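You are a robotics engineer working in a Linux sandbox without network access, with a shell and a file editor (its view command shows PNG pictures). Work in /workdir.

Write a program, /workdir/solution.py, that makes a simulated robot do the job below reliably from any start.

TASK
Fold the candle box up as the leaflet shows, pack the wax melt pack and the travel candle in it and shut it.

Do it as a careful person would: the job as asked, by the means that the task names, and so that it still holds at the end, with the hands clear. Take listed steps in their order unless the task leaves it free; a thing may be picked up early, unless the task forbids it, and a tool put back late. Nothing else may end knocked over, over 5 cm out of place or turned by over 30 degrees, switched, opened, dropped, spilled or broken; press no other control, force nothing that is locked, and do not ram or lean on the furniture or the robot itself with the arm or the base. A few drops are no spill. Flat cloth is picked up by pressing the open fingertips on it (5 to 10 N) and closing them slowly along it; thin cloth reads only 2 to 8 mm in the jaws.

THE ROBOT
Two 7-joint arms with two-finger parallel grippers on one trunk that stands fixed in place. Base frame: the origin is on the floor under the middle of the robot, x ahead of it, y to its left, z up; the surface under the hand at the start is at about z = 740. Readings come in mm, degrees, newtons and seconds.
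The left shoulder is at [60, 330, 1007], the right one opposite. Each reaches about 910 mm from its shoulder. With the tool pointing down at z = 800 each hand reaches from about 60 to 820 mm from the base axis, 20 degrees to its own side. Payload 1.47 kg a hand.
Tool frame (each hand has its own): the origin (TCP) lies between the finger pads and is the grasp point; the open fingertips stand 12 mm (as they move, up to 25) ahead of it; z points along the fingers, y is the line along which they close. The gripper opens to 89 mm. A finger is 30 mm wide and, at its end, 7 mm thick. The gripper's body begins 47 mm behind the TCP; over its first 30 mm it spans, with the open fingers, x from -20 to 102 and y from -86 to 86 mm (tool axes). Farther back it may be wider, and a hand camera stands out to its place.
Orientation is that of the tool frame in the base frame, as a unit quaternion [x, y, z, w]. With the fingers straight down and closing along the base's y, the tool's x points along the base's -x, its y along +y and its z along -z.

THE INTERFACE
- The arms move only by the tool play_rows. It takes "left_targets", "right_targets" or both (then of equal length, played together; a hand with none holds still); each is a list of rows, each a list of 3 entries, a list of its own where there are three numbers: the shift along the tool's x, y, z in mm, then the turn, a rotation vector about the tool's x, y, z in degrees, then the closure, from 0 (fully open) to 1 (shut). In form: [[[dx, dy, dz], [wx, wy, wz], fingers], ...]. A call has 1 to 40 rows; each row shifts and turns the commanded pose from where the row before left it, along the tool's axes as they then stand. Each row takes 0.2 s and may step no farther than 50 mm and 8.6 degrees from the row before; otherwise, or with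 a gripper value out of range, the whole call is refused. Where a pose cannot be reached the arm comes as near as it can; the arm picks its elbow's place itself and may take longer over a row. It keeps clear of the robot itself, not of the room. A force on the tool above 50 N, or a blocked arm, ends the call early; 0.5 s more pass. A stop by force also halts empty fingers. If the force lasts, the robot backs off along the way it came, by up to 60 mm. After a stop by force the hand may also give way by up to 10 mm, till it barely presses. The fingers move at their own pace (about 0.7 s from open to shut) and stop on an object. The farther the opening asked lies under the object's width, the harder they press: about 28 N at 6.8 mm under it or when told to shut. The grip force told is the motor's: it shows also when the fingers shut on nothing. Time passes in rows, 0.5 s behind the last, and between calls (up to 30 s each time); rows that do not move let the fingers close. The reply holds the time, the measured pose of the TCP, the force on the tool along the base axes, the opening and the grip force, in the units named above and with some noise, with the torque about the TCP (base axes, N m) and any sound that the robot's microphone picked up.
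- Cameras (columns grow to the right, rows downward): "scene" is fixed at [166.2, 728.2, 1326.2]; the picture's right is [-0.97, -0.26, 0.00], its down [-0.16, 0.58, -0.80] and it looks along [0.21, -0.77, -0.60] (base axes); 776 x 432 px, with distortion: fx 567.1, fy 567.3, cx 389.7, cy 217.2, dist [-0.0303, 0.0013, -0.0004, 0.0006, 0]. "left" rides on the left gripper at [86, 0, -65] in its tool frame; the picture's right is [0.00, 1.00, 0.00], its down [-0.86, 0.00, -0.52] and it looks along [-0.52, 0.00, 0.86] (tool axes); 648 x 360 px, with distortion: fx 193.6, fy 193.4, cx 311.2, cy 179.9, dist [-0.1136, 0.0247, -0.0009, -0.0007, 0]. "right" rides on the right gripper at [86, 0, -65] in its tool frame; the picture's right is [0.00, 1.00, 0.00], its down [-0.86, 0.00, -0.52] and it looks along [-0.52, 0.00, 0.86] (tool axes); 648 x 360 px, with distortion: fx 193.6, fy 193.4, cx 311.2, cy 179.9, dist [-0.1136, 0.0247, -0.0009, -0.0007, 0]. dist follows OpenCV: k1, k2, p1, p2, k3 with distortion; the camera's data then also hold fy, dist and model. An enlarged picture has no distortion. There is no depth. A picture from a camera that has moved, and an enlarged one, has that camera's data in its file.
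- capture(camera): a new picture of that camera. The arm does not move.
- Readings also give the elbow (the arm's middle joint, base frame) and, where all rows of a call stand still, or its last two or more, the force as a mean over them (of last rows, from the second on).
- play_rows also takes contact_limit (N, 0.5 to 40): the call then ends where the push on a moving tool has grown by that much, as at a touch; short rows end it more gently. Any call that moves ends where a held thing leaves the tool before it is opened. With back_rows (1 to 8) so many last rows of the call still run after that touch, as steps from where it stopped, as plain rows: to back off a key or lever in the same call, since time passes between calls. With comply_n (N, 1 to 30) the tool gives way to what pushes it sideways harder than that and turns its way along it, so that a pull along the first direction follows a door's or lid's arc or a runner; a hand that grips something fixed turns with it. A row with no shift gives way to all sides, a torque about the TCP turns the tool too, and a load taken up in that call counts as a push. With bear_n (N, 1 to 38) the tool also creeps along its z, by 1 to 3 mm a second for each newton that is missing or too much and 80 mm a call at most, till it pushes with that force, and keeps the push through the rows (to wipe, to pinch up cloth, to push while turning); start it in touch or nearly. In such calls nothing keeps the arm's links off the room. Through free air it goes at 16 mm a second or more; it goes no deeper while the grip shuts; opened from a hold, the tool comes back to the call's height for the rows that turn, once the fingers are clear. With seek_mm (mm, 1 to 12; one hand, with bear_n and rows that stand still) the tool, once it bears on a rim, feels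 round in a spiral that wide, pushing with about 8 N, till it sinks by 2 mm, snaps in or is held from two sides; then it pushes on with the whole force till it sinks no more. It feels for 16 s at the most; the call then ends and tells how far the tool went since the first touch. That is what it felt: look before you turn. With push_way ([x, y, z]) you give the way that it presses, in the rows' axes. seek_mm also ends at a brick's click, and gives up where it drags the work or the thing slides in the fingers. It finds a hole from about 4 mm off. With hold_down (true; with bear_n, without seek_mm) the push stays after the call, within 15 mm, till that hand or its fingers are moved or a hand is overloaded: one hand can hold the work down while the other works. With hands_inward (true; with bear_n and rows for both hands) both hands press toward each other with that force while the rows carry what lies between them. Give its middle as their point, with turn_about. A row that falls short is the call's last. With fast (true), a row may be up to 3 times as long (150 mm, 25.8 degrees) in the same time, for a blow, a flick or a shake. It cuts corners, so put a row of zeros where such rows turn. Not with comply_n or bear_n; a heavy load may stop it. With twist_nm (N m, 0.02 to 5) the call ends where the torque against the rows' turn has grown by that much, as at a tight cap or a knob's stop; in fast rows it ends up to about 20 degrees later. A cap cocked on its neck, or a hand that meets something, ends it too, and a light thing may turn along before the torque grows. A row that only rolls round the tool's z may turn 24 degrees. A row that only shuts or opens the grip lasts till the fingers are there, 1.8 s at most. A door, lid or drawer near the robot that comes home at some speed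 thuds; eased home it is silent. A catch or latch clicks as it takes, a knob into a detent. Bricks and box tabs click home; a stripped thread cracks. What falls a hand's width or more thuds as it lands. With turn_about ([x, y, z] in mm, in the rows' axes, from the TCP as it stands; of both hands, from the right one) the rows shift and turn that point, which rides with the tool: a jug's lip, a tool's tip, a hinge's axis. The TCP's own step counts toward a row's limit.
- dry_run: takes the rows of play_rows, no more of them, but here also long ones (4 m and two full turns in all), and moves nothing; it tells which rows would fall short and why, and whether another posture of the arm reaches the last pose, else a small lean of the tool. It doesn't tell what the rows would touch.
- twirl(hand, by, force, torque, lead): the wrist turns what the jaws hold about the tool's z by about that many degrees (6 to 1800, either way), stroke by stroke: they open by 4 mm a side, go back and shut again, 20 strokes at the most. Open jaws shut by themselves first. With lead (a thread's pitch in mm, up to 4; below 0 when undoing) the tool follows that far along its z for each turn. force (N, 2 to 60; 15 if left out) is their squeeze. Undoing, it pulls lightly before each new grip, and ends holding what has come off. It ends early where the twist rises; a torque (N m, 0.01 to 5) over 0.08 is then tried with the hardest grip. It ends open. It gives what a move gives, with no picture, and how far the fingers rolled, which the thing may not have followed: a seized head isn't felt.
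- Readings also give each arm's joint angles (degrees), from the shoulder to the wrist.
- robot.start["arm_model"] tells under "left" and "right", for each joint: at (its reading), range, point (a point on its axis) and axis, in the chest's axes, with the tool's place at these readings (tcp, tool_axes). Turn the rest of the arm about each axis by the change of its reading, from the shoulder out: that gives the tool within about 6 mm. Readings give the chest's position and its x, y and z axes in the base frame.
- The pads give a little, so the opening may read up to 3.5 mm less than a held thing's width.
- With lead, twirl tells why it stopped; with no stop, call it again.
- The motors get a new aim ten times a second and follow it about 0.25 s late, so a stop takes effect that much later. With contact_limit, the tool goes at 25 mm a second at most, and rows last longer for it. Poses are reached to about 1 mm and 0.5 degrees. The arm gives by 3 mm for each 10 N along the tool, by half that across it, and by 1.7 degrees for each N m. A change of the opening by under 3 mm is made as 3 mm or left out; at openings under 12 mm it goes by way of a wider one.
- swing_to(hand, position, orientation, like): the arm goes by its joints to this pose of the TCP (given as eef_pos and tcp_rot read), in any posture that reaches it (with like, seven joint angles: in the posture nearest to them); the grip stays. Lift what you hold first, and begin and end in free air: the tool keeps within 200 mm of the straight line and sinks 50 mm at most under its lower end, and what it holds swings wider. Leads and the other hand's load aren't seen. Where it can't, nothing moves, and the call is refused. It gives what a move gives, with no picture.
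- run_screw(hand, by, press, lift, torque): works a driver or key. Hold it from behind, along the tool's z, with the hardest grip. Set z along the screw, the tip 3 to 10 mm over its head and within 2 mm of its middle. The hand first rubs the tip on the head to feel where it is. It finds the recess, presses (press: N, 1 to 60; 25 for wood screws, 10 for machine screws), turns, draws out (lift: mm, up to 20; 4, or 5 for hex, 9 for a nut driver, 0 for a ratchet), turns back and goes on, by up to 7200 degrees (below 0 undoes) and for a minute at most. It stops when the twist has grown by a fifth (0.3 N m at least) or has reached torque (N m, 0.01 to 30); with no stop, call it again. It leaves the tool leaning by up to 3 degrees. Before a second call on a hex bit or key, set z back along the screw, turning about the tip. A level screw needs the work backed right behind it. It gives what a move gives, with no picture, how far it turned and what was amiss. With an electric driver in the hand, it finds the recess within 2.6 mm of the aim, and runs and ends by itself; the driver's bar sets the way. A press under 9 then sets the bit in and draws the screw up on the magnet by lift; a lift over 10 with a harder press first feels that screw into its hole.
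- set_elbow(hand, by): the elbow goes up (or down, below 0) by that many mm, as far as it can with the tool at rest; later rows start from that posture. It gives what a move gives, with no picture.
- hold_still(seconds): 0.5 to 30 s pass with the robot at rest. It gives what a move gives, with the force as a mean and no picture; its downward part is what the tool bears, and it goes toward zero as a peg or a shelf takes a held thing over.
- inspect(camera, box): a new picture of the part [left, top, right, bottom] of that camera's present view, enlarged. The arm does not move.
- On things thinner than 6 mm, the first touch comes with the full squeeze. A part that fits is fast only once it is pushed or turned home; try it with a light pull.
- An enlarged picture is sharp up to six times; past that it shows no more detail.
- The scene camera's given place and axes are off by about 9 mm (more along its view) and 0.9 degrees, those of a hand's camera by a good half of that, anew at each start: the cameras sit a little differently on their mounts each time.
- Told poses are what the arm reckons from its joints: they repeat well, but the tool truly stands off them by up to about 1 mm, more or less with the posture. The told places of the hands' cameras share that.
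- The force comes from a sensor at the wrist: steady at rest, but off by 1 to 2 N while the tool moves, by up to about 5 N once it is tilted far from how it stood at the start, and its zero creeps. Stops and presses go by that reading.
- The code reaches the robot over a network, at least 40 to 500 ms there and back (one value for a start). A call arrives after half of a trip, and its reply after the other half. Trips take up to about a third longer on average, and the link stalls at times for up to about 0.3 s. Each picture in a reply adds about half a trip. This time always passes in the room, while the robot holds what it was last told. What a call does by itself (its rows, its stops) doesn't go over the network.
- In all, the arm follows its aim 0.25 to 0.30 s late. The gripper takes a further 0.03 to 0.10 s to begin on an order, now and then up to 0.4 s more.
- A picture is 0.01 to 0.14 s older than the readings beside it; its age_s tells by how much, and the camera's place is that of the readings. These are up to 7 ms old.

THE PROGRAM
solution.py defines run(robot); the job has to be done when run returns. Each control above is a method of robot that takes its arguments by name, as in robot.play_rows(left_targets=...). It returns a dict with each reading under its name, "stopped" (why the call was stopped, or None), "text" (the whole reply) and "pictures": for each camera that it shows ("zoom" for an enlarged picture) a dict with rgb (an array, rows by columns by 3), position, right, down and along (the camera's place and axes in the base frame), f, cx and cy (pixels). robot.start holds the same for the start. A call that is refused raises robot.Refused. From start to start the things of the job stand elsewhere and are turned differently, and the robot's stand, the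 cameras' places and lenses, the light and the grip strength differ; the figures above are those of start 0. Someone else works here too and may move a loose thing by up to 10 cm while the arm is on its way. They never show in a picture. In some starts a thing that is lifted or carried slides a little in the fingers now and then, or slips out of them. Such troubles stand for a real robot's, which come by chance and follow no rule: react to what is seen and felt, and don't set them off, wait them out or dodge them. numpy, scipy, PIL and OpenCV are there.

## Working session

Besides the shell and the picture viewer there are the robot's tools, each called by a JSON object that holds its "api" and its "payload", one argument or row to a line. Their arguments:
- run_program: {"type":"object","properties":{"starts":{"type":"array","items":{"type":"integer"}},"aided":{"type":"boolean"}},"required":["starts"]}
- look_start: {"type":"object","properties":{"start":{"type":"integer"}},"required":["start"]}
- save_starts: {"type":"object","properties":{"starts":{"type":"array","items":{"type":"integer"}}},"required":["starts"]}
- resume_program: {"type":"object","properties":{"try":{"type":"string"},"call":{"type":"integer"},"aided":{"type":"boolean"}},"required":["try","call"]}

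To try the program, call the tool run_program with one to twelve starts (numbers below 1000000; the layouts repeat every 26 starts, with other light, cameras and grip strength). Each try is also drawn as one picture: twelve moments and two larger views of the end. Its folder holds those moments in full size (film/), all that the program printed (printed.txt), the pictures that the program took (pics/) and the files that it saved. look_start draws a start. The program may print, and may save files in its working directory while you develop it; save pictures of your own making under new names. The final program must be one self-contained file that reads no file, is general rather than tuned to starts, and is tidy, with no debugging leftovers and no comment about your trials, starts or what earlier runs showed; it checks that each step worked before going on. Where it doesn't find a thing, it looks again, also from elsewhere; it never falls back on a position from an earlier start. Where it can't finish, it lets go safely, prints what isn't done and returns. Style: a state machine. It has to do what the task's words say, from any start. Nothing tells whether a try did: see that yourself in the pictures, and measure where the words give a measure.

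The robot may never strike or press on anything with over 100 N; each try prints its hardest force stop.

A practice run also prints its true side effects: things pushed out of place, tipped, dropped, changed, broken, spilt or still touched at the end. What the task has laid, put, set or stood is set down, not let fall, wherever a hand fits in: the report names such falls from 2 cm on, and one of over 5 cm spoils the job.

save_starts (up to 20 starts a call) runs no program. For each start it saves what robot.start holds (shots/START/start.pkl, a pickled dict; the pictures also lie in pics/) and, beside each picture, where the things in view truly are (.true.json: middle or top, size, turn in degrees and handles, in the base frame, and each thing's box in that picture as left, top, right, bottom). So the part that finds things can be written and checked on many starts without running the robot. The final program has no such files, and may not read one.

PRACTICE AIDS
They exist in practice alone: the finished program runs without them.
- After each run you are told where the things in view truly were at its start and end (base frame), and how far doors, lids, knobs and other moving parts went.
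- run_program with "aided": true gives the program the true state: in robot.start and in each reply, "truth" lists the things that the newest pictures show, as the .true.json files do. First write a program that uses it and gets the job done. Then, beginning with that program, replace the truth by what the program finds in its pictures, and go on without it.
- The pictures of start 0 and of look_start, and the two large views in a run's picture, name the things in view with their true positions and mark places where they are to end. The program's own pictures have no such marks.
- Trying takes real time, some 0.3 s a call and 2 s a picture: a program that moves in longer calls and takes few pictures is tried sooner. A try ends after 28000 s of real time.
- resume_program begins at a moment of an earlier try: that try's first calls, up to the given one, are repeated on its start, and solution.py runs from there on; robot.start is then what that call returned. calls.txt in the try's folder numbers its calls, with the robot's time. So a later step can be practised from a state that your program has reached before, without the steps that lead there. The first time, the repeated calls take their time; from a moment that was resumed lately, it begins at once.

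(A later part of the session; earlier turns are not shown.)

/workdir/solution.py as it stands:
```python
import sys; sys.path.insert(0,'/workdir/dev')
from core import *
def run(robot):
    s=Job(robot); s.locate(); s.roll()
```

```bash
cd /workdir; ls runs | tail -5; wc -l dev/*.py solution.py
```

```text
029_start8
030_start8
031_start8
032_start8
033_start8
   14 dev/cam.py
  173 dev/core.py
  211 dev/lib.py
    4 solution.py
  402 total
```

```bash
cd /workdir; cat dev/lib.py; cat dev/core.py; cat solution.py; cat dev/last.sh
```

```text
import numpy as np, cv2, pickle, time
from scipy.spatial.transform import Rotation as Rot
np.set_printoptions(precision=1,suppress=True,linewidth=200)
def rz(d): return Rot.from_euler('z',d,degrees=True).as_matrix()
def rx(d): return Rot.from_euler('x',d,degrees=True).as_matrix()
def ry(d): return Rot.from_euler('y',d,degrees=True).as_matrix()
DOWN=np.diag([-1.,1.,-1.])
def A(*a): return np.array(a,float)
class Bot:
    def __init__(s,robot):
        s.r=robot; s.last=dict(robot.start); s.truth={}; s.note(robot.start)
        s.cmd={h:s.pose(h) for h in('left','right')}
        s.grip={h:float(np.clip(1-s.last[h+'_grip_width']/88.8,0,1)) for h in('left','right')}
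        s.n=0
    def note(s,r):
        s.last.update(r)
        for t in r.get('truth',[]) or []: s.truth[t['name']]=t
    def call(s,name,**k):
        r=getattr(s.r,name)(**k); s.note(r); s.n+=1; return r
    def pose(s,h): return np.array(s.last[h+'_eef_pos'],float),Rot.from_quat(s.last[h+'_tcp_rot']).as_matrix()
    def force(s,h): return np.array(s.last[h+'_contact_force'],float)
    def rows(s,h,way,step,ang):
        pass
    def play(s,ways,step=30.,ang=8.,**k):
        """ways: {hand:[(p,R,g),...]} equal lengths"""
        cur={h:(s.cmd[h][0].copy(),s.cmd[h][1].copy(),s.grip[h]) for h in ways}
        seq={h:[] for h in ways}
        for i in range(len(next(iter(ways.values())))):
            n=1
            for h in ways:
                p,R,g=ways[h][i]
                n=max(n,int(np.ceil(np.linalg.norm(p-cur[h][0])/step-1e-6)),int(np.ceil(np.degrees(Rot.from_matrix(cur[h][1].T@R).magnitude())/ang-1e-6)))
            for h in ways:
                p,R,g=ways[h][i]; p0,R0,g0=cur[h]
                if g is None: g=g0
                w=Rot.from_matrix(R0.T@R).as_rotvec()
                for j in range(1,n+1): seq[h].append((p0+(p-p0)*j/n,R0@Rot.from_rotvec(w*j/n).as_matrix(),g))
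                cur[h]=(np.array(p,float),R,g)
        N=len(next(iter(seq.values())))
        for a in range(0,N,40):
            args={}
            for h in ways:
                p0,R0=s.cmd[h]; rows=[]
                for p,R,g in seq[h][a:a+40]:
                    rows.append([(R0.T@(p-p0)).tolist(),Rot.from_matrix(R0.T@R).as_rotvec(degrees=True).tolist(),float(g)]); p0,R0=p,R
                args[h+'_targets']=rows; s.cmd[h]=(p0,R0); s.grip[h]=g
            r=s.call('play_rows',**args,**k)
            bad='out of reach' in r['text'] or 'short by' in r['text']
            if r['stopped'] or bad or 'bear_n' in k or 'comply_n' in k:
                for h in ways: s.cmd[h]=s.pose(h)
                if r['stopped'] or bad: break
        return r
    def go(s,h,p,R=None,g=None,**k):
        return s.play({h:[(np.array(p,float),s.cmd[h][1] if R is None else R,g)]},**k)
    def ang(s):
        return {k.replace('candle box ',''):v['now'] for k,v in s.truth.items() if 'now' in v}

class Arm:
    """Product-of-exponentials arm from robot.start['arm_model']."""
    def __init__(s,start,h):
        m=start['arm_model'][h]; c=np.array(start['chest position']); Rc=np.array(start['chest axes']).T
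        s.at=np.array(m['at']); s.lo,s.hi=np.array(m['range']).T
        s.pt=np.array(m['point'])@Rc.T+c; ax=np.array(m['axis'])@Rc.T; s.ax=ax/np.linalg.norm(ax,axis=1)[:,None]
        s.p=Rc@np.array(m['tcp'])+c; s.R=Rot.from_matrix(Rc@np.array(m['tool_axes']).T).as_matrix()
        s.K=np.array([[[0,-a[2],a[1]],[a[2],0,-a[0]],[-a[1],a[0],0]] for a in s.ax]); s.K2=s.K@s.K
    def fk(s,q):
        R=np.eye(3); t=np.zeros(3); P=np.empty((7,3)); X=np.empty((7,3)); d=np.radians(q-s.at)
        Rs=np.eye(3)+np.sin(d)[:,None,None]*s.K+(1-np.cos(d))[:,None,None]*s.K2
        for i in range(7):
            P[i]=R@s.pt[i]+t; X[i]=R@s.ax[i]
            t=t+R@(s.pt[i]-Rs[i]@s.pt[i]); R=R@Rs[i]
        return R@s.p+t,R@s.R,P,X
    def jac(s,q):
        p,R,P,X=s.fk(q)
        return p,R,np.vstack([np.cross(X,p-P).T/300.,X.T]),P,X
    def ik(s,p,R,q,n=30):
        q=np.array(q,float)
        for _ in range(n):
            p0,R0,J,P,X=s.jac(q)
            e=np.r_[(p-p0)/300.,Rot.from_matrix(R@R0.T).as_rotvec()]
            if np.abs(e).max()<1e-4: return q,True
            e*=min(1,0.3/np.linalg.norm(e))
            q=q+np.degrees(J.T@np.linalg.solve(J@J.T+1e-4*np.eye(6),e))
        return q,False
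def quat(R): return Rot.from_matrix(R).as_quat().tolist()
def frame(z,x):
    z=np.array(z,float); z/=np.linalg.norm(z); x=np.array(x,float); x=x-z*(x@z); x/=np.linalg.norm(x)
    return np.array([x,np.cross(z,x),z]).T
LOG=open('log.txt','w') if 0 else None
import io,contextlib
_log=[]
def log(*a):
    s=' '.join(str(x) for x in a); _log.append(s); open('log.txt','w').write('\n'.join(_log)+'\n')
TIP=24.5
SHORT={'left side':'LS','right side':'RS','left front ear':'LFE','right front ear':'RFE','left back ear':'LBE','right back ear':'RBE','front wall':'FW','wall top':'WT','inner wall':'IW','back wall':'BW','lid':'LID','left lid wing':'LW','right lid wing':'RW','lid flap':'FL'}
class BoxBot(Bot):
    def setbox(s,o,yaw): s.o=A(o[0],o[1],740.); s.B=rz(yaw); s.yaw=yaw
    def W(s,tip,R,g=None,off=(0,0,TIP)):
        "tip and R in the box frame -> waypoint"
        Rw=s.B@R
        return (s.o+s.B@np.array(tip,float)-Rw@np.array(off,float),Rw,g)
    def tip(s,h,off=(0,0,TIP)):
        p,R=s.pose(h); return s.B.T@(p+R@np.array(off,float)-s.o)
    def mv(s,h,*ws,**k): return s.play({h:list(ws)},**k)
    def st(s,tag='',pic=None):
        if pic: s.call('capture',camera=pic)
        cur={t['name']:t for t in s.last.get('truth',[])}
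        a=' '.join('%s=%.0f'%(SHORT[k[11:]],v['now']) for k,v in cur.items() if 'now' in v and abs(v['now'])>=.5)
        bx=cur.get('candle box')
        bs='box(%s yaw%+.0f tilt%s)'%(s.B.T@(np.array(bx['centre'])-s.o),(bx['yaw']-s.yaw+180)%360-180,bx['tilt']) if bx else ''
        extra=[l for l in s.last['text'].split('\n') if any(w in l for w in('leant','sound','heard','click','short','stopped','itself'))]
        log('#%d t%.0f'%(s.n,s.last['t']),tag,'L',s.tip('left'),s.B.T@s.force('left'),'R',s.tip('right'),s.B.T@s.force('right'),a,bs,'; '.join(extra)[:200])
    def snap(s,name,P=(0,0,20),w=110):
        import cam
        if not hasattr(s,'sc'): s.sc=(s.r.start.get('pictures') or {}).get('scene') or s.call('capture',camera='scene')['pictures']['scene']
        sc=s.sc
        c=cam.proj(sc,s.o+s.B@np.array(P,float))
        r=s.call('inspect',camera='scene',box=[int(c[0]-w),int(c[1]-w*.56),int(c[0]+w),int(c[1]+w*.56)])
def tool(xdir,lean=0,leandir=None):
    "tool pointing down, its x along azimuth xdir; the wrist leant by `lean` degrees toward azimuth leandir"
    R=frame([0,0,-1],[np.cos(np.radians(xdir)),np.sin(np.radians(xdir)),0])
    d=np.radians(xdir if leandir is None else leandir)
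    return Rot.from_rotvec(np.radians(lean)*A(-np.sin(d),np.cos(d),0)).as_matrix()@R

WALL=-490.
def qcost(a,h,q):
    p,R,P,X=a.fk(q)
    m=np.minimum(q-a.lo,a.hi-q)
    c=(np.maximum(0,30-m)**2).sum()/100+1e3*(m.min()<3)
    c+=max(0,1270-P[3,2])**2/3000
    c+=max(0,25-abs(q[5]))**2/100
    if h=='right': c+=max(0,WALL+20-((P[3]-85*X[3])[1]-55))**2/50
    return c
def postures(a,p,R,h):
    "IK solutions round the elbow's circle"
    out=[]; sg=1 if h=='right' else -1
    az=np.degrees(np.arctan2(p[1]-a.pt[0,1],p[0]-a.pt[0,0]))*sg
    for d in (-60,-30,0,30,60):
        for j7 in (-120,0,120):
          for j5 in (-60,0,60):
            q,ok=a.ik(p,R,A(az+d,10,-d,110,j5,60,j7))
            q=(q+180)%360-180
            if ok and (q>a.lo).all() and (q<a.hi).all() and not any(np.abs(q-o).max()<8 for o in out): out.append(q)
    return out
def follow(a,q,ws):
    qs=[q]
    for p,R,*_ in ws:
        p0,R0,_,_=a.fk(q); w=Rot.from_matrix(R0.T@R).as_rotvec()
        n=int(max(np.linalg.norm(p-p0)/30,np.linalg.norm(w)/.14))+1
        for j in range(1,n+1):
            q,ok=a.ik(p0+(p-p0)*j/n,R0@Rot.from_rotvec(w*j/n).as_matrix(),q); qs.append(q)
    return qs
def swing(s,h,w,then=()):
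    if not hasattr(s,'arm'): s.arm={k:Arm(s.r.start if 'arm_model' in s.r.start else pickle.load(open('/workdir/shots/8/start.pkl','rb')),k) for k in('left','right')}
    a=s.arm[h]; q0=A(*s.last[h+'_joint angles'])
    best=min(((max(qcost(a,h,x) for x in follow(a,q,then))+np.abs(q-q0).sum()/300,tuple(q)) for q in postures(a,w[0],w[1],h)))
    r=s.call('swing_to',hand=h,position=w[0].tolist(),orientation=quat(w[1]),like=list(best[1]))
    s.cmd[h]=(w[0],w[1])
    log('swing',h,'cost %.1f'%best[0],A(*best[1]),A(*r[h+'_joint angles']),s.pose(h)[0]-w[0],r['stopped'])
    if w[2] is not None and w[2]!=s.grip[h]: s.mv(h,w)
BoxBot.swing=swing
def tipz(w): return -29.8+np.sqrt(55**2-(w/2-8.9)**2)
def G(w): return float(np.clip(1-w/88.8,0,1))
def sind(a): return np.sin(np.radians(a))
def cosd(a): return np.cos(np.radians(a))
def moment(b,h,off,hx=69.,hz=1.3):
    t=b.tip(h,off); F=b.B.T@b.force(h); return F[0]*(t[2]-hz)-F[2]*(t[0]-hx)
def bx(b): return b.B.T@(A(*b.truth['candle box']['centre'])-b.o)

UP=A(0,0,1)
def hinge_pose(b,H,d,lam,u,v,w,cam,n=UP,g=None):
    """Jaws across a hinge at H (box frame), flat panel along d; lean lam from n toward d; tips u from the hinge, mid-plane v off it."""
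    d=A(*d); eu=sind(lam)*d+cosd(lam)*n; ev=cosd(lam)*d-sind(lam)*n
    R=frame(-eu,cam)
    return b.W(A(*H)+u*eu+v*ev,R,G(w) if g is None else g,(0,0,tipz(max(w,2.6))))
def torque(b,h,P):
    "moment about the box-frame point P, N mm, box axes"
    p,_=b.pose(h); F=b.force(h); T=A(*b.last[h+'_ft_torque'])*1000
    return b.B.T@(T+np.cross(p-(b.o+b.B@A(*P)),F))
def truebox(b):
    b.call('capture',camera='scene'); t=b.truth['candle box']; b.setbox(t['centre'],t['yaw'])
def drag(b,h,o,yaw,R0,at=(0,0),f=8):
    off=(0,0,12)
    b.mv(h,b.W([*at,14],R0,0,off)); b.mv(h,b.W([*at,0],R0,0,off),contact_limit=3,step=2)
    z=b.tip(h,off)[2]; b.cmd[h]=b.pose(h); still=(*b.cmd[h],0)
    b.setbox(o,yaw); end=b.W([*at,z],R0,0,off)
    b.mv(h,*[still]*6,end,end,end,bear_n=f,step=8,ang=2); b.st('dragged')
    b.mv(h,b.W([*at,60],R0,0,off))

def drag(b,h,o,yaw,R0,at=(0,0),depth=3.):
    off=(0,0,12)
    b.mv(h,b.W([*at,20],R0,0,off)); b.mv(h,b.W([*at,2.6-depth],R0,0,off),step=4); b.st('pressed')
    b.setbox(o,yaw); end=b.W([*at,2.6-depth],R0,0,off)
    b.mv(h,end,end,step=8,ang=2); b.st('dragged')
    b.mv(h,b.W([*at,20],R0,0,off),step=8); b.st('up')

def pad(b,C,d,al,w,cam,s=0.,n=UP):
    """Inner pad of the outer finger as a ramp leant al toward d; the pad point s from the tip is at C."""
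    d=A(*d); eu=sind(al)*d+cosd(al)*n; ev=cosd(al)*d-sind(al)*n
    return b.W(A(*C)-s*eu-ev*w/2,frame(-eu,cam),G(w),(0,0,tipz(w)))
def hold(b,h,P,R,f):
    b.mv(h,b.W([*P,25],R,1),b.W([*P,6],R,1)); b.mv(h,b.W([*P,0],R,1),contact_limit=2,step=2)
    b.mv(h,*[(*b.cmd[h],1)]*4,bear_n=f,hold_down=True,push_way=((b.B@R).T@A(0,0,-1)).tolist()); b.st('hold')

def sidepath(b,H,d,th,w,cam,s=14.,L=39.5,a0=35.,a1=0.):
    d=A(*d); e=cosd(th)*d+sind(th)*UP; out=sind(th)*d-cosd(th)*UP
    al=np.interp(th,[90-a0,100],[a0,a1]); E=A(*H)+L*e+1.3*out
    if th<90-a0:
        s=min(s,(E[2]-.8-6.5*sind(al))/cosd(al))
        return pad(b,E,d,al,w,cam,s)
    return pad(b,E-s*e,d,al,w,cam,0)
from lib import *
import lib
X_,Y_=A(1,0,0),A(0,1,0)
def az(a): return A(cosd(a),sind(a),0)
def flap(phi,rho,r,out=0.,share=.6):
    e=lambda a: A(0,-cosd(a),sind(a))
    return A(0,-64,1.3)+39*e(phi)+7*e(phi+share*rho)+r*e(phi+rho)+out*e(phi+rho-90)
class Job(BoxBot):
    def __init__(s,robot,m=1):
        BoxBot.__init__(s,robot); s.m=m; s.F,s.K=('left','right') if m>0 else ('right','left')
        st=robot.start if 'arm_model' in robot.start else pickle.load(open('/workdir/shots/8/start.pkl','rb'))
        s.arm={k:Arm(st,k) for k in('left','right')}; s.all={}
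    def note(s,r):
        BoxBot.note(s,r)
    def setbox(s,o,yaw): s.o=A(o[0],o[1],740.); s.yaw=yaw; s.B=rz(yaw)@np.diag([s.m,1,1.])
    def W(s,tip,R,g=None,off=(0,0,TIP)):
        Rb=np.array(R,float)
        return (s.o+s.B@(np.array(tip,float)-Rb@np.array(off,float)),s.B@Rb@np.diag([1,s.m,1.]),g)
    def at(s,P,R,w,d=None,back=0.):
        "fingertips' middle (or the pad's tip of the finger toward d) at P"
        y=0 if d is None else np.sign(R[:,1]@d)*w/2
        return s.W(P,R,G(w),(0,y,tipz(w)-back))
    def Rb(s,h): return s.B.T@s.cmd[h][1]@np.diag([1,s.m,1.])
    def Fb(s,h): return s.B.T@s.force(h)
    def locate(s):
        s.call('capture',camera='scene'); t={x['name']:x for x in s.last['truth']}
        c=t['candle box']; yaw=c['yaw']; o=A(*c['centre'][:2])
        L={'left side':(-69,0),'right side':(69,0),'front wall':(0,-64),'back wall':(0,64)}
        for k,p in (('lid',(0,103)),('lid flap',(0,221))):
            if all(abs(t.get('candle box '+j,{'now':9})['now'])<4 for j in('back wall','lid')): L[k]=p
        P=[(0,0)];Q=[o]
        for k,p in L.items():
            if 'candle box '+k in t: P.append(p);Q.append(t['candle box '+k]['pivot'][:2])
        P=np.array(P,float);Q=np.array(Q,float)
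        if len(P)>=4:
            H=(P-P.mean(0)).T@(Q-Q.mean(0)); yaw=np.degrees(np.arctan2(H[0,1]-H[1,0],H[0,0]+H[1,1]))
            o=Q.mean(0)-rz(yaw)[:2,:2]@P.mean(0)
        s.setbox(o,yaw%360); log('locate',s.o[:2],'%.1f'%s.yaw,len(P))
    def up(s,h,dz):
        p,R=s.cmd[h]; s.mv(h,(p+A(0,0,dz),R,s.grip[h]))
    def rise(s,h,z):
        p,R=s.cmd[h]; w=(A(p[0],p[1],max(p[2],740+z)),R,s.grip[h]); r=s.mv(h,w,w,w)
        e=s.pose(h)[0]-w[0]
        if np.linalg.norm(e)>2:
            log('resync',h,e,r['stopped'] and r['stopped'][:70]); 
            if r['stopped']: s.mv(h,*[(*s.cmd[h],s.grip[h])]*2)
            s.cmd[h]=(s.pose(h)[0],s.cmd[h][1]); s.mv(h,w)
    def hold(s,h,P,R,f,w=0,z=2.6):
        s.mv(h,s.at([*P,z+55],R,w),s.at([*P,z+15],R,w)); s.mv(h,s.at([*P,z+4],R,w),step=8)
        s.mv(h,*[(*s.cmd[h],s.grip[h])]*10,bear_n=f,hold_down=True,push_way=(s.cmd[h][1].T@A(0,0,-1)).tolist()); s.st('hold')
    def lift_edge(s,h,H,d,L,top,cam,N=8.,w=80,al=2.6,press=20):
        "friction-lift the edge that lies L along d from H"
        R=tool(cam,al,np.degrees(np.arctan2(d[1],d[0]))); P=lambda r,z: s.at(H*A(1,1,0)+r*d+z*UP,R,w,d)
        s.mv(h,P(L+7,40),P(L+7,10),P(L+7,4),P(L+7,4),P(L+7,4)); f0=s.Fb(h); z=-1.
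        for i in range(4):
            s.mv(h,*[P(L+7,z)]*4,step=3); f=(s.Fb(h)-f0)[2]
            if 1.5<f<6: break
            z-=np.clip((3.5-f)*.3,-2,2)
        z0=z+.3*f; r=L-5.5
        for i in range(4):
            s.mv(h,*[P(r,z)]*3,step=3); f=(s.Fb(h)-f0)@d
            if abs(f-N)<1.2: break
            r-=np.clip((N-f)/1.3,-3,5)
        s.st('edge z0=%.1f r=%.1f f=%.1f'%(z0,L-r,f))
        C=lambda t: P(r*cosd(t),z0+r*sind(t))
        s.mv(h,*[P(r,z0-.33*press)]*5,step=3); s.st('pressed %s'%s.where(h,w,d))
        s.mv(h,C(0),C(1),C(2),step=2)
        for a,b in((2,12),(12,20),(20,top)):
            s.mv(h,*[C(t) for t in np.linspace(a,b,7)[1:]]); e=A(39,7,38)@sind(np.cumsum([s.now(k) for k in('FW','WT','IW')]))
            s.st('lifted %g %.1f'%(b,e-s.where(h,w,d)[2]))
            if s.Fb(h)@d<1 and b<top: break
        return C,P
    def precrease_near(s):
        F,K=s.F,s.K; RF=tool(-90); s.locate()
        s.swing(F,s.at([91,-30,200],RF,0),[s.at([91,-30,0],RF,0)])
        RK=tool(90,4,180); s.swing(K,s.at([-116,25,150],RK,60,-X_),[s.at([-116,25,0],RK,60,-X_)])
        s.hold(F,(91,-20),RF,15); s.locate()
        C,P=s.lift_edge(K,A(69,25,0),-X_,177.5,45,90)
        s.call('hold_still',seconds=3)
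        s.mv(K,*[C(t) for t in np.arange(42,8,-3)],P(195,35),P(195,90)); s.rise(F,90); s.st('precreased')
    def ramp(s,h,H,d,L,peak,cam,back,al=30,w=22,grip=11,wait=10):
        R=tool(cam,al,np.degrees(np.arctan2(d[1],d[0]))); eu=sind(al)*d+cosd(al)*UP
        def P(th):
            e=cosd(th)*d+sind(th)*UP; E=H+L*e+1.3*(sind(th)*d-cosd(th)*UP)
            if th<90-al: return s.at(E-eu*min(grip,(E[2]-1-6.5*sind(al))/cosd(al)),R,w,d)
            return s.at(E-grip*e,R,w,d)
        start=H*A(1,1,0)+(L+7)*d; z=1+6.5*sind(al)
        s.mv(h,s.at(start+55*UP,R,w,d),s.at(start+15*UP,R,w,d)); s.mv(h,s.at(start+z*UP,R,w,d),step=6)
        s.mv(h,*[P(t) for t in np.linspace(12,peak,28)],step=4); s.st('peak')
        s.call('hold_still',seconds=wait); s.st('held')
        s.mv(h,*[P(t) for t in np.linspace(peak,back,10)]); p=s.cmd[h][0]
        s.mv(h,(p+s.B@eu*25,s.cmd[h][1],s.grip[h])); s.rise(h,100); s.st('folded')
    def fold_side(s,sg):
        h,o=(s.F,s.K) if sg>0 else (s.K,s.F); out=90-90*sg
        s.mv(h,s.at([sg*125,-sg*10,100],tool(-90*sg,30,out),22))
        R=tool(90*sg,15,out+180); s.mv(o,s.at([-sg*32,sg*5,100],R,0))
        s.hold(o,(-sg*32,sg*5),R,30); s.locate()
        s.ramp(h,A(sg*69,-sg*5,1.3),sg*X_,39.5,133,-90*sg,62)
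        s.rise(o,100); s.st('side done')
    def precrease_far(s,goal):
        F,K=s.F,s.K; s.locate()
        s.mv(K,s.at([-120,60,130],tool(90,15,180),0))
        def P(u,w,tau=0):
            T=ry(-tau); H=A(-69,0,1.3)
            return s.at(H+T@(A(69,-10,1.3)+u*A(sind(14),0,cosd(14))-H),T@tool(-90,14,0),w)
        s.mv(F,P(80,30),P(45,30)); s.mv(F,P(17,30),step=10); s.mv(F,P(17,0),P(17,0)); s.st('pinched %.1f'%s.last[F+'_grip_width'])
        s.setbox(goal[:2],goal[2]); s.mv(F,P(17,0),step=8,ang=2); s.st('slid')
        s.hold(K,(-92,25),tool(90,30,180),15)
        s.mv(F,*[P(17,0,t) for t in np.arange(2,41,2)]); s.st('lifted'); s.call('hold_still',seconds=3)
        s.mv(F,*[P(17,0,t) for t in np.arange(38,9,-4)]); s.rise(K,100); s.mv(F,P(17,0,5),P(17,0,0),P(17,0,0)); s.mv(F,P(17,30),P(17,30)); s.mv(F,P(90,30)); s.st('precreased')
    def ears(s,ty):
        h,o=(s.F,s.K) if ty<0 else (s.K,s.F)
        R=tool(-90*ty,10,-90*ty); s.mv(o,s.at([0,-ty*128,110],R,70)); s.mv(h,s.at([60,ty*95,110],tool(90*ty),30))
        s.hold(o,(0,-ty*128),R,20,70); s.locate()
        for sg in (1,-1):
            n=A(sg*sind(12),0,cosd(12)); inw=A(-sg*cosd(12),0,sind(12))
            def E(a,w,u=19):
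                e=cosd(a)*ty*Y_+sind(a)*inw
                return s.at(A(sg*69,ty*60.7,1.3)+u*n+32*e,frame(-n,sg*e),w)
            s.mv(h,E(0,30,90),E(0,30,48)); s.mv(h,E(0,30),step=10); s.mv(h,E(0,0)); s.st('pinch %.1f'%s.last[h+'_grip_width'])
            s.mv(h,*[E(a,0) for a in np.linspace(0,142,22)]); s.st('peak'); s.call('hold_still',seconds=5)
            s.mv(h,*[E(a,0) for a in np.linspace(142,80,10)],*[E(80,24)]*3,E(80,24,90)); s.st('ear')
        s.rise(o,110); s.st('ears done')
    def front_up(s):
        F,K=s.F,s.K
        RF=tool(180,20,-90); s.mv(F,s.at([0,-120,110],RF,0))
        def P(u,w,tau=0):
            T=rx(tau); H=A(0,-64,1.3); n=A(sind(12),0,cosd(12))
            return s.at(H+T@(A(69,20,1.3)+u*n-H),T@ry(12)@tool(90,18,90),w)
        s.mv(K,P(90,26)); s.hold(F,(0,-100),RF,18); s.locate()
        s.mv(K,P(48,26)); s.mv(K,P(19,26),step=10); s.mv(K,P(19,0)); s.st('pinched %.1f'%s.last[K+'_grip_width'])
        s.mv(K,*[P(19,0,t) for t in np.arange(3,31,3)],*[P(19,0,30)]*4); s.st('lifted')
        s.mv(K,*[P(19,0,t) for t in np.arange(27,9,-3)]); s.rise(F,70); s.mv(K,P(19,0,5),P(19,0),P(19,0)); s.mv(K,P(19,26)); s.mv(K,P(90,26)); s.st('precreased')
        R=tool(90,28,90); s.mv(F,s.at([0,-140,90],tool(-90,12,-90),0)); s.mv(K,s.at([0,38,110],R,0))
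        s.hold(K,(0,36),R,28); s.locate()
    def curl(s):
        F=s.F; P=lambda p,al,up=0: s.W(p,tool(-90,al,-90),1,(-15,0,TIP-up))
        s.mv(F,P(A(0,-157,50),12),P(A(0,-157,18),12)); s.mv(F,P(A(0,-157,7.5),12),P(A(0,-148,7.5),12),step=4); s.st('under')
        for a,b,al,up,pre in((14,6,10,9,1),(18,16,2,10,2.5),(21,28,-14,11,4),(22,45,-22,12,3),(24,64,-22,13,2),(26,86,-22,14,2)):
            s.mv(F,P(flap(a,b,38,1.3)+pre*Y_,al,up),step=3,ang=4); s.st('%d,%d'%(a,b))
        for a,b,al in((31,100,-15),(38,114,-10)):
            s.mv(F,P(flap(a,b,24,1.3)+2*Y_,al),step=3); s.st('%d,%d'%(a,b))
        s.call('hold_still',seconds=5); s.st('held')
        s.mv(F,P(flap(30,80,26,2),-5),P(A(0,-116,48),0),P(A(0,-116,100),0),step=10); s.st('curled')
    def roll(s):
        F=s.F; R=tool(180)
        P=lambda y,z,w: s.at(A(0,y,z),R,w,Y_)
        s.mv(F,P(-135,100,0),P(-135,38,0)); s.st('behind')
        for a,b,w in((12,70,0),(22,88,0),(36,96,0),(50,98,10),(63,98,25),(75,98,40),(85,96,48)):
            p=flap(a,b,25,1.3,.9); s.mv(F,P(p[1]-6.5+1,p[2],w),step=3); s.st('%d,%d'%(a,b))
        s.mv(F,P(-35,35,46),step=3); s.st('down')
        for ps in (15,30,45,60,72,82):
            y=-57+25*cosd(ps)+1.3*sind(ps); w=y+65.3
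            s.mv(F,*[P(y,40.3-25*sind(ps)+1.3*cosd(ps),w)]*3); s.st('ps%d w%.1f/%.1f'%(ps,w,s.last[F+'_grip_width']))
        s.mv(F,*[s.at(A(0,-60.5,13),R,0)]*4); s.st('shut %.1f'%s.last[F+'_grip_width'])
        s.mv(F,*[s.at(A(0,-60.5,13),R,24)]*4); s.st('open'); s.rise(F,120); s.st('rolled'); s.snap('a',(0,-50,30),70)
    def st(s,tag='',h=None):
        cur={t['name']:t for t in s.last.get('truth',[])}; out=[]
        for k,v in cur.items():
            if 'now' in v:
                k=SHORT[k[11:]]
                if abs(v['now']-s.all.get(k,0))>=1.5: out.append('%s=%.0f'%(k,v['now'])); s.all[k]=v['now']
        bx=cur.get('candle box'); bs=''
        if bx:
            v=np.r_[s.B.T@(np.array(bx['centre'])-s.o)-A(0,0,1.3),(bx['yaw']-s.yaw+180)%360-180,bx['tilt']]
            if np.abs(v).max()>1.6: bs='box%s'%v.round().astype(int)
        extra=[l[:110] for l in s.last['text'].split('\n') if any(w in l for w in('leant','sound','heard','click','short','stopped','itself'))]
        fs=' '.join('%s%s'%('F' if k==s.F else 'K',s.Fb(k)) for k in(s.F,s.K) if np.linalg.norm(s.Fb(k))>1)
        log('#%d'%s.n,tag,fs,' '.join(out),bs,'; '.join(extra))
    def now(s,k): return s.truth['candle box '+[a for a,b in SHORT.items() if b==k][0]]['now']
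    def where(s,h,w,d=None):
        p,R=s.pose(h); Rb=s.B.T@R@np.diag([1,s.m,1.]); y=0 if d is None else np.sign(Rb[:,1]@d)*w/2
        return s.B.T@(p-s.o)+Rb@A(0,y,tipz(w))
import sys; sys.path.insert(0,'/workdir/dev')
from core import *
def run(robot):
    s=Job(robot); s.locate(); s.roll()
d=$(ls -dt /workdir/runs/* | head -1); echo $d; sed -E 's/ +/ /g; s/\[ /[/g; s/([0-9])\. /\1 /g; s/([0-9])\.\]/\1]/g' $d/log.txt | cut -c1-${1:-200}; tail -5 $d/printed.txt
```

```bash
cd /workdir
ls start0/pics runs/033_start8 runs/033_start8/film; cat shots/8/pics/000_scene.true.json | head -c 6000; ls *.png dev/*.png 2>/dev/null
```

```text
runs/033_start8:
calls.txt
film
film.png
log.txt
pics
printed.txt
solution.py

runs/033_start8/film:
00_291s.png
01_307s.png
02_307s.png
03_325s.png
04_344s.png
05_366s.png
06_366s.png
07_369s.png
08_390s.png
09_404s.png
10_404s.png
11_405s.png

start0/pics:
000_left.json
000_left.png
000_right.json
000_right.png
000_scene.json
000_scene.png
{"time_s": 0.0, "things": [{"name": "candle box", "centre": [436.0, -4.0, 741.0], "size": [138.0, 128.0, 3.0], "yaw": 170.0, "tilt": 0, "foot_top_z": [740.0, 743.0], "box": [314, 211, 394, 291]}, {"name": "wax melt pack", "centre": [610.0, -216.0, 752.0], "size": [50.0, 92.0, 24.0], "yaw": 137.0, "tilt": 0, "foot_top_z": [740.0, 764.0], "box": [431, 130, 462, 162]}, {"name": "candle box inside", "top": [436.0, -6.0, 743.0], "size": [111.0, 91.0], "yaw": 170.0}, {"name": "travel candle", "centre": [617.0, 73.0, 754.0], "size": [54.0, 54.0, 28.0], "yaw": -82.0, "tilt": 0, "foot_top_z": [740.0, 768.0], "box": [294, 146, 323, 177]}, {"name": "candle box lid", "centre": [407.0, -164.0, 741.0], "moves": "turns", "axis": [-0.98, 0.18, 0.0], "pivot": [417.0, -106.0, 741.0], "now": -0.0, "shut_open": [90.0, 0.0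], "box": [409, 222, 478, 297]}, {"name": "candle box lid flap", "centre": [393.0, -237.0, 741.0], "handles": [[392.0, -244.0, 741.0]], "moves": "turns", "axis": [-0.98, 0.18, 0.0], "pivot": [396.0, -222.0, 741.0], "now": 0.0, "shut_open": [90.0, 0.0], "box": [475, 231, 494, 294]}, {"name": "candle box left lid wing", "centre": [484.0, -181.0, 741.0], "handles": [[491.0, -190.0, 741.0]], "moves": "turns", "axis": [-0.18, -0.98, 0.0], "pivot": [470.0, -176.0, 741.0], "now": 0.0, "shut_open": [90.0, 0.0], "box": [418, 209, 474, 228]}, {"name": "candle box right lid wing", "centre": [329.0, -152.0, 741.0], "handles": [[319.0, -159.0, 741.0]], "moves": "turns", "axis": [0.18, 0.98, 0.0], "pivot": [343.0, -152.0, 741.0], "now": 0.0, "shut_open": [90.0, 0.0], "box": [412, 291, 471, 313]}, {"name": "candle box back wall", "centre": [421.0, -87.0, 741.0], "moves": "turns", "axis": [-0.98, 0.18, 0.0], "pivot": [424.0, -67.0, 741.0], "now": -0.0, "shut_open": [90.0, 0.0], "box": [386, 218, 415, 292]}, {"name": "candle box left back ear", "centre": [508.0, -102.0, 741.0], "handles": [[497.0, -116.0, 741.0]], "moves": "turns", "axis": [-0.98, 0.18, 0.0], "pivot": [513.0, -80.0, 741.0], "now": 0.0, "shut_open": [90.0, 0.0], "box": [392, 200, 418, 219]}, {"name": "yellow t-shirt", "centre": [440.0, 286.0, 768.0], "corners": [[349.0, 364.0, 753.0], [424.0, 176.0, 751.0], [556.0, 238.0, 747.0], [444.0, 386.0, 778.0]], "top_z": 813.0, "own_corners": [[377.0, 304.0, 742.0], [406.0, 217.0, 742.0], [436.0, 190.0, 741.0], [396.0, 368.0, 741.0]], "lies_open": 0.2, "neck": [540.0, 265.0, 742.0], "box": [131, 198, 257, 314]}, {"name": "candle box right back ear", "centre": [334.0, -70.0, 741.0], "handles": [[335.0, -87.0, 741.0]], "moves": "turns", "axis": [-0.98, 0.18, 0.0], "pivot": [337.0, -48.0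, 741.0], "now": 0.0, "shut_open": [90.0, 0.0], "box": [382, 292, 410, 312]}, {"name": "candle box inner wall", "centre": [459.0, 123.0, 741.0], "handles": [[461.0, 134.0, 741.0]], "moves": "turns", "axis": [0.98, -0.18, 0.0], "pivot": [456.0, 104.0, 741.0], "now": 0.0, "shut_open": [90.0, 0.0], "box": [269, 211, 301, 280]}, {"name": "candle box wall top", "centre": [455.0, 101.0, 741.0], "moves": "turns", "axis": [0.98, -0.18, 0.0], "pivot": [455.0, 97.0, 741.0], "now": 0.0, "shut_open": [90.0, 0.0], "box": [290, 211, 305, 280]}, {"name": "candle box right front ear", "centre": [364.0, 95.0, 741.0], "handles": [[372.0, 112.0, 741.0]], "moves": "turns", "axis": [0.98, -0.18, 0.0], "pivot": [359.0, 72.0, 741.0], "now": -0.0, "shut_open": [90.0, 0.0], "box": [287, 282, 316, 304]}, {"name": "candle box front wall", "centre": [451.0, 78.0, 741.0], "moves": "turns", "axis": [0.98, -0.18, 0.0], "pivot": [448.0, 59.0, 741.0], "now": -0.0, "shut_open": [90.0, 0.0], "box": [292, 209, 325, 284]}]}
```

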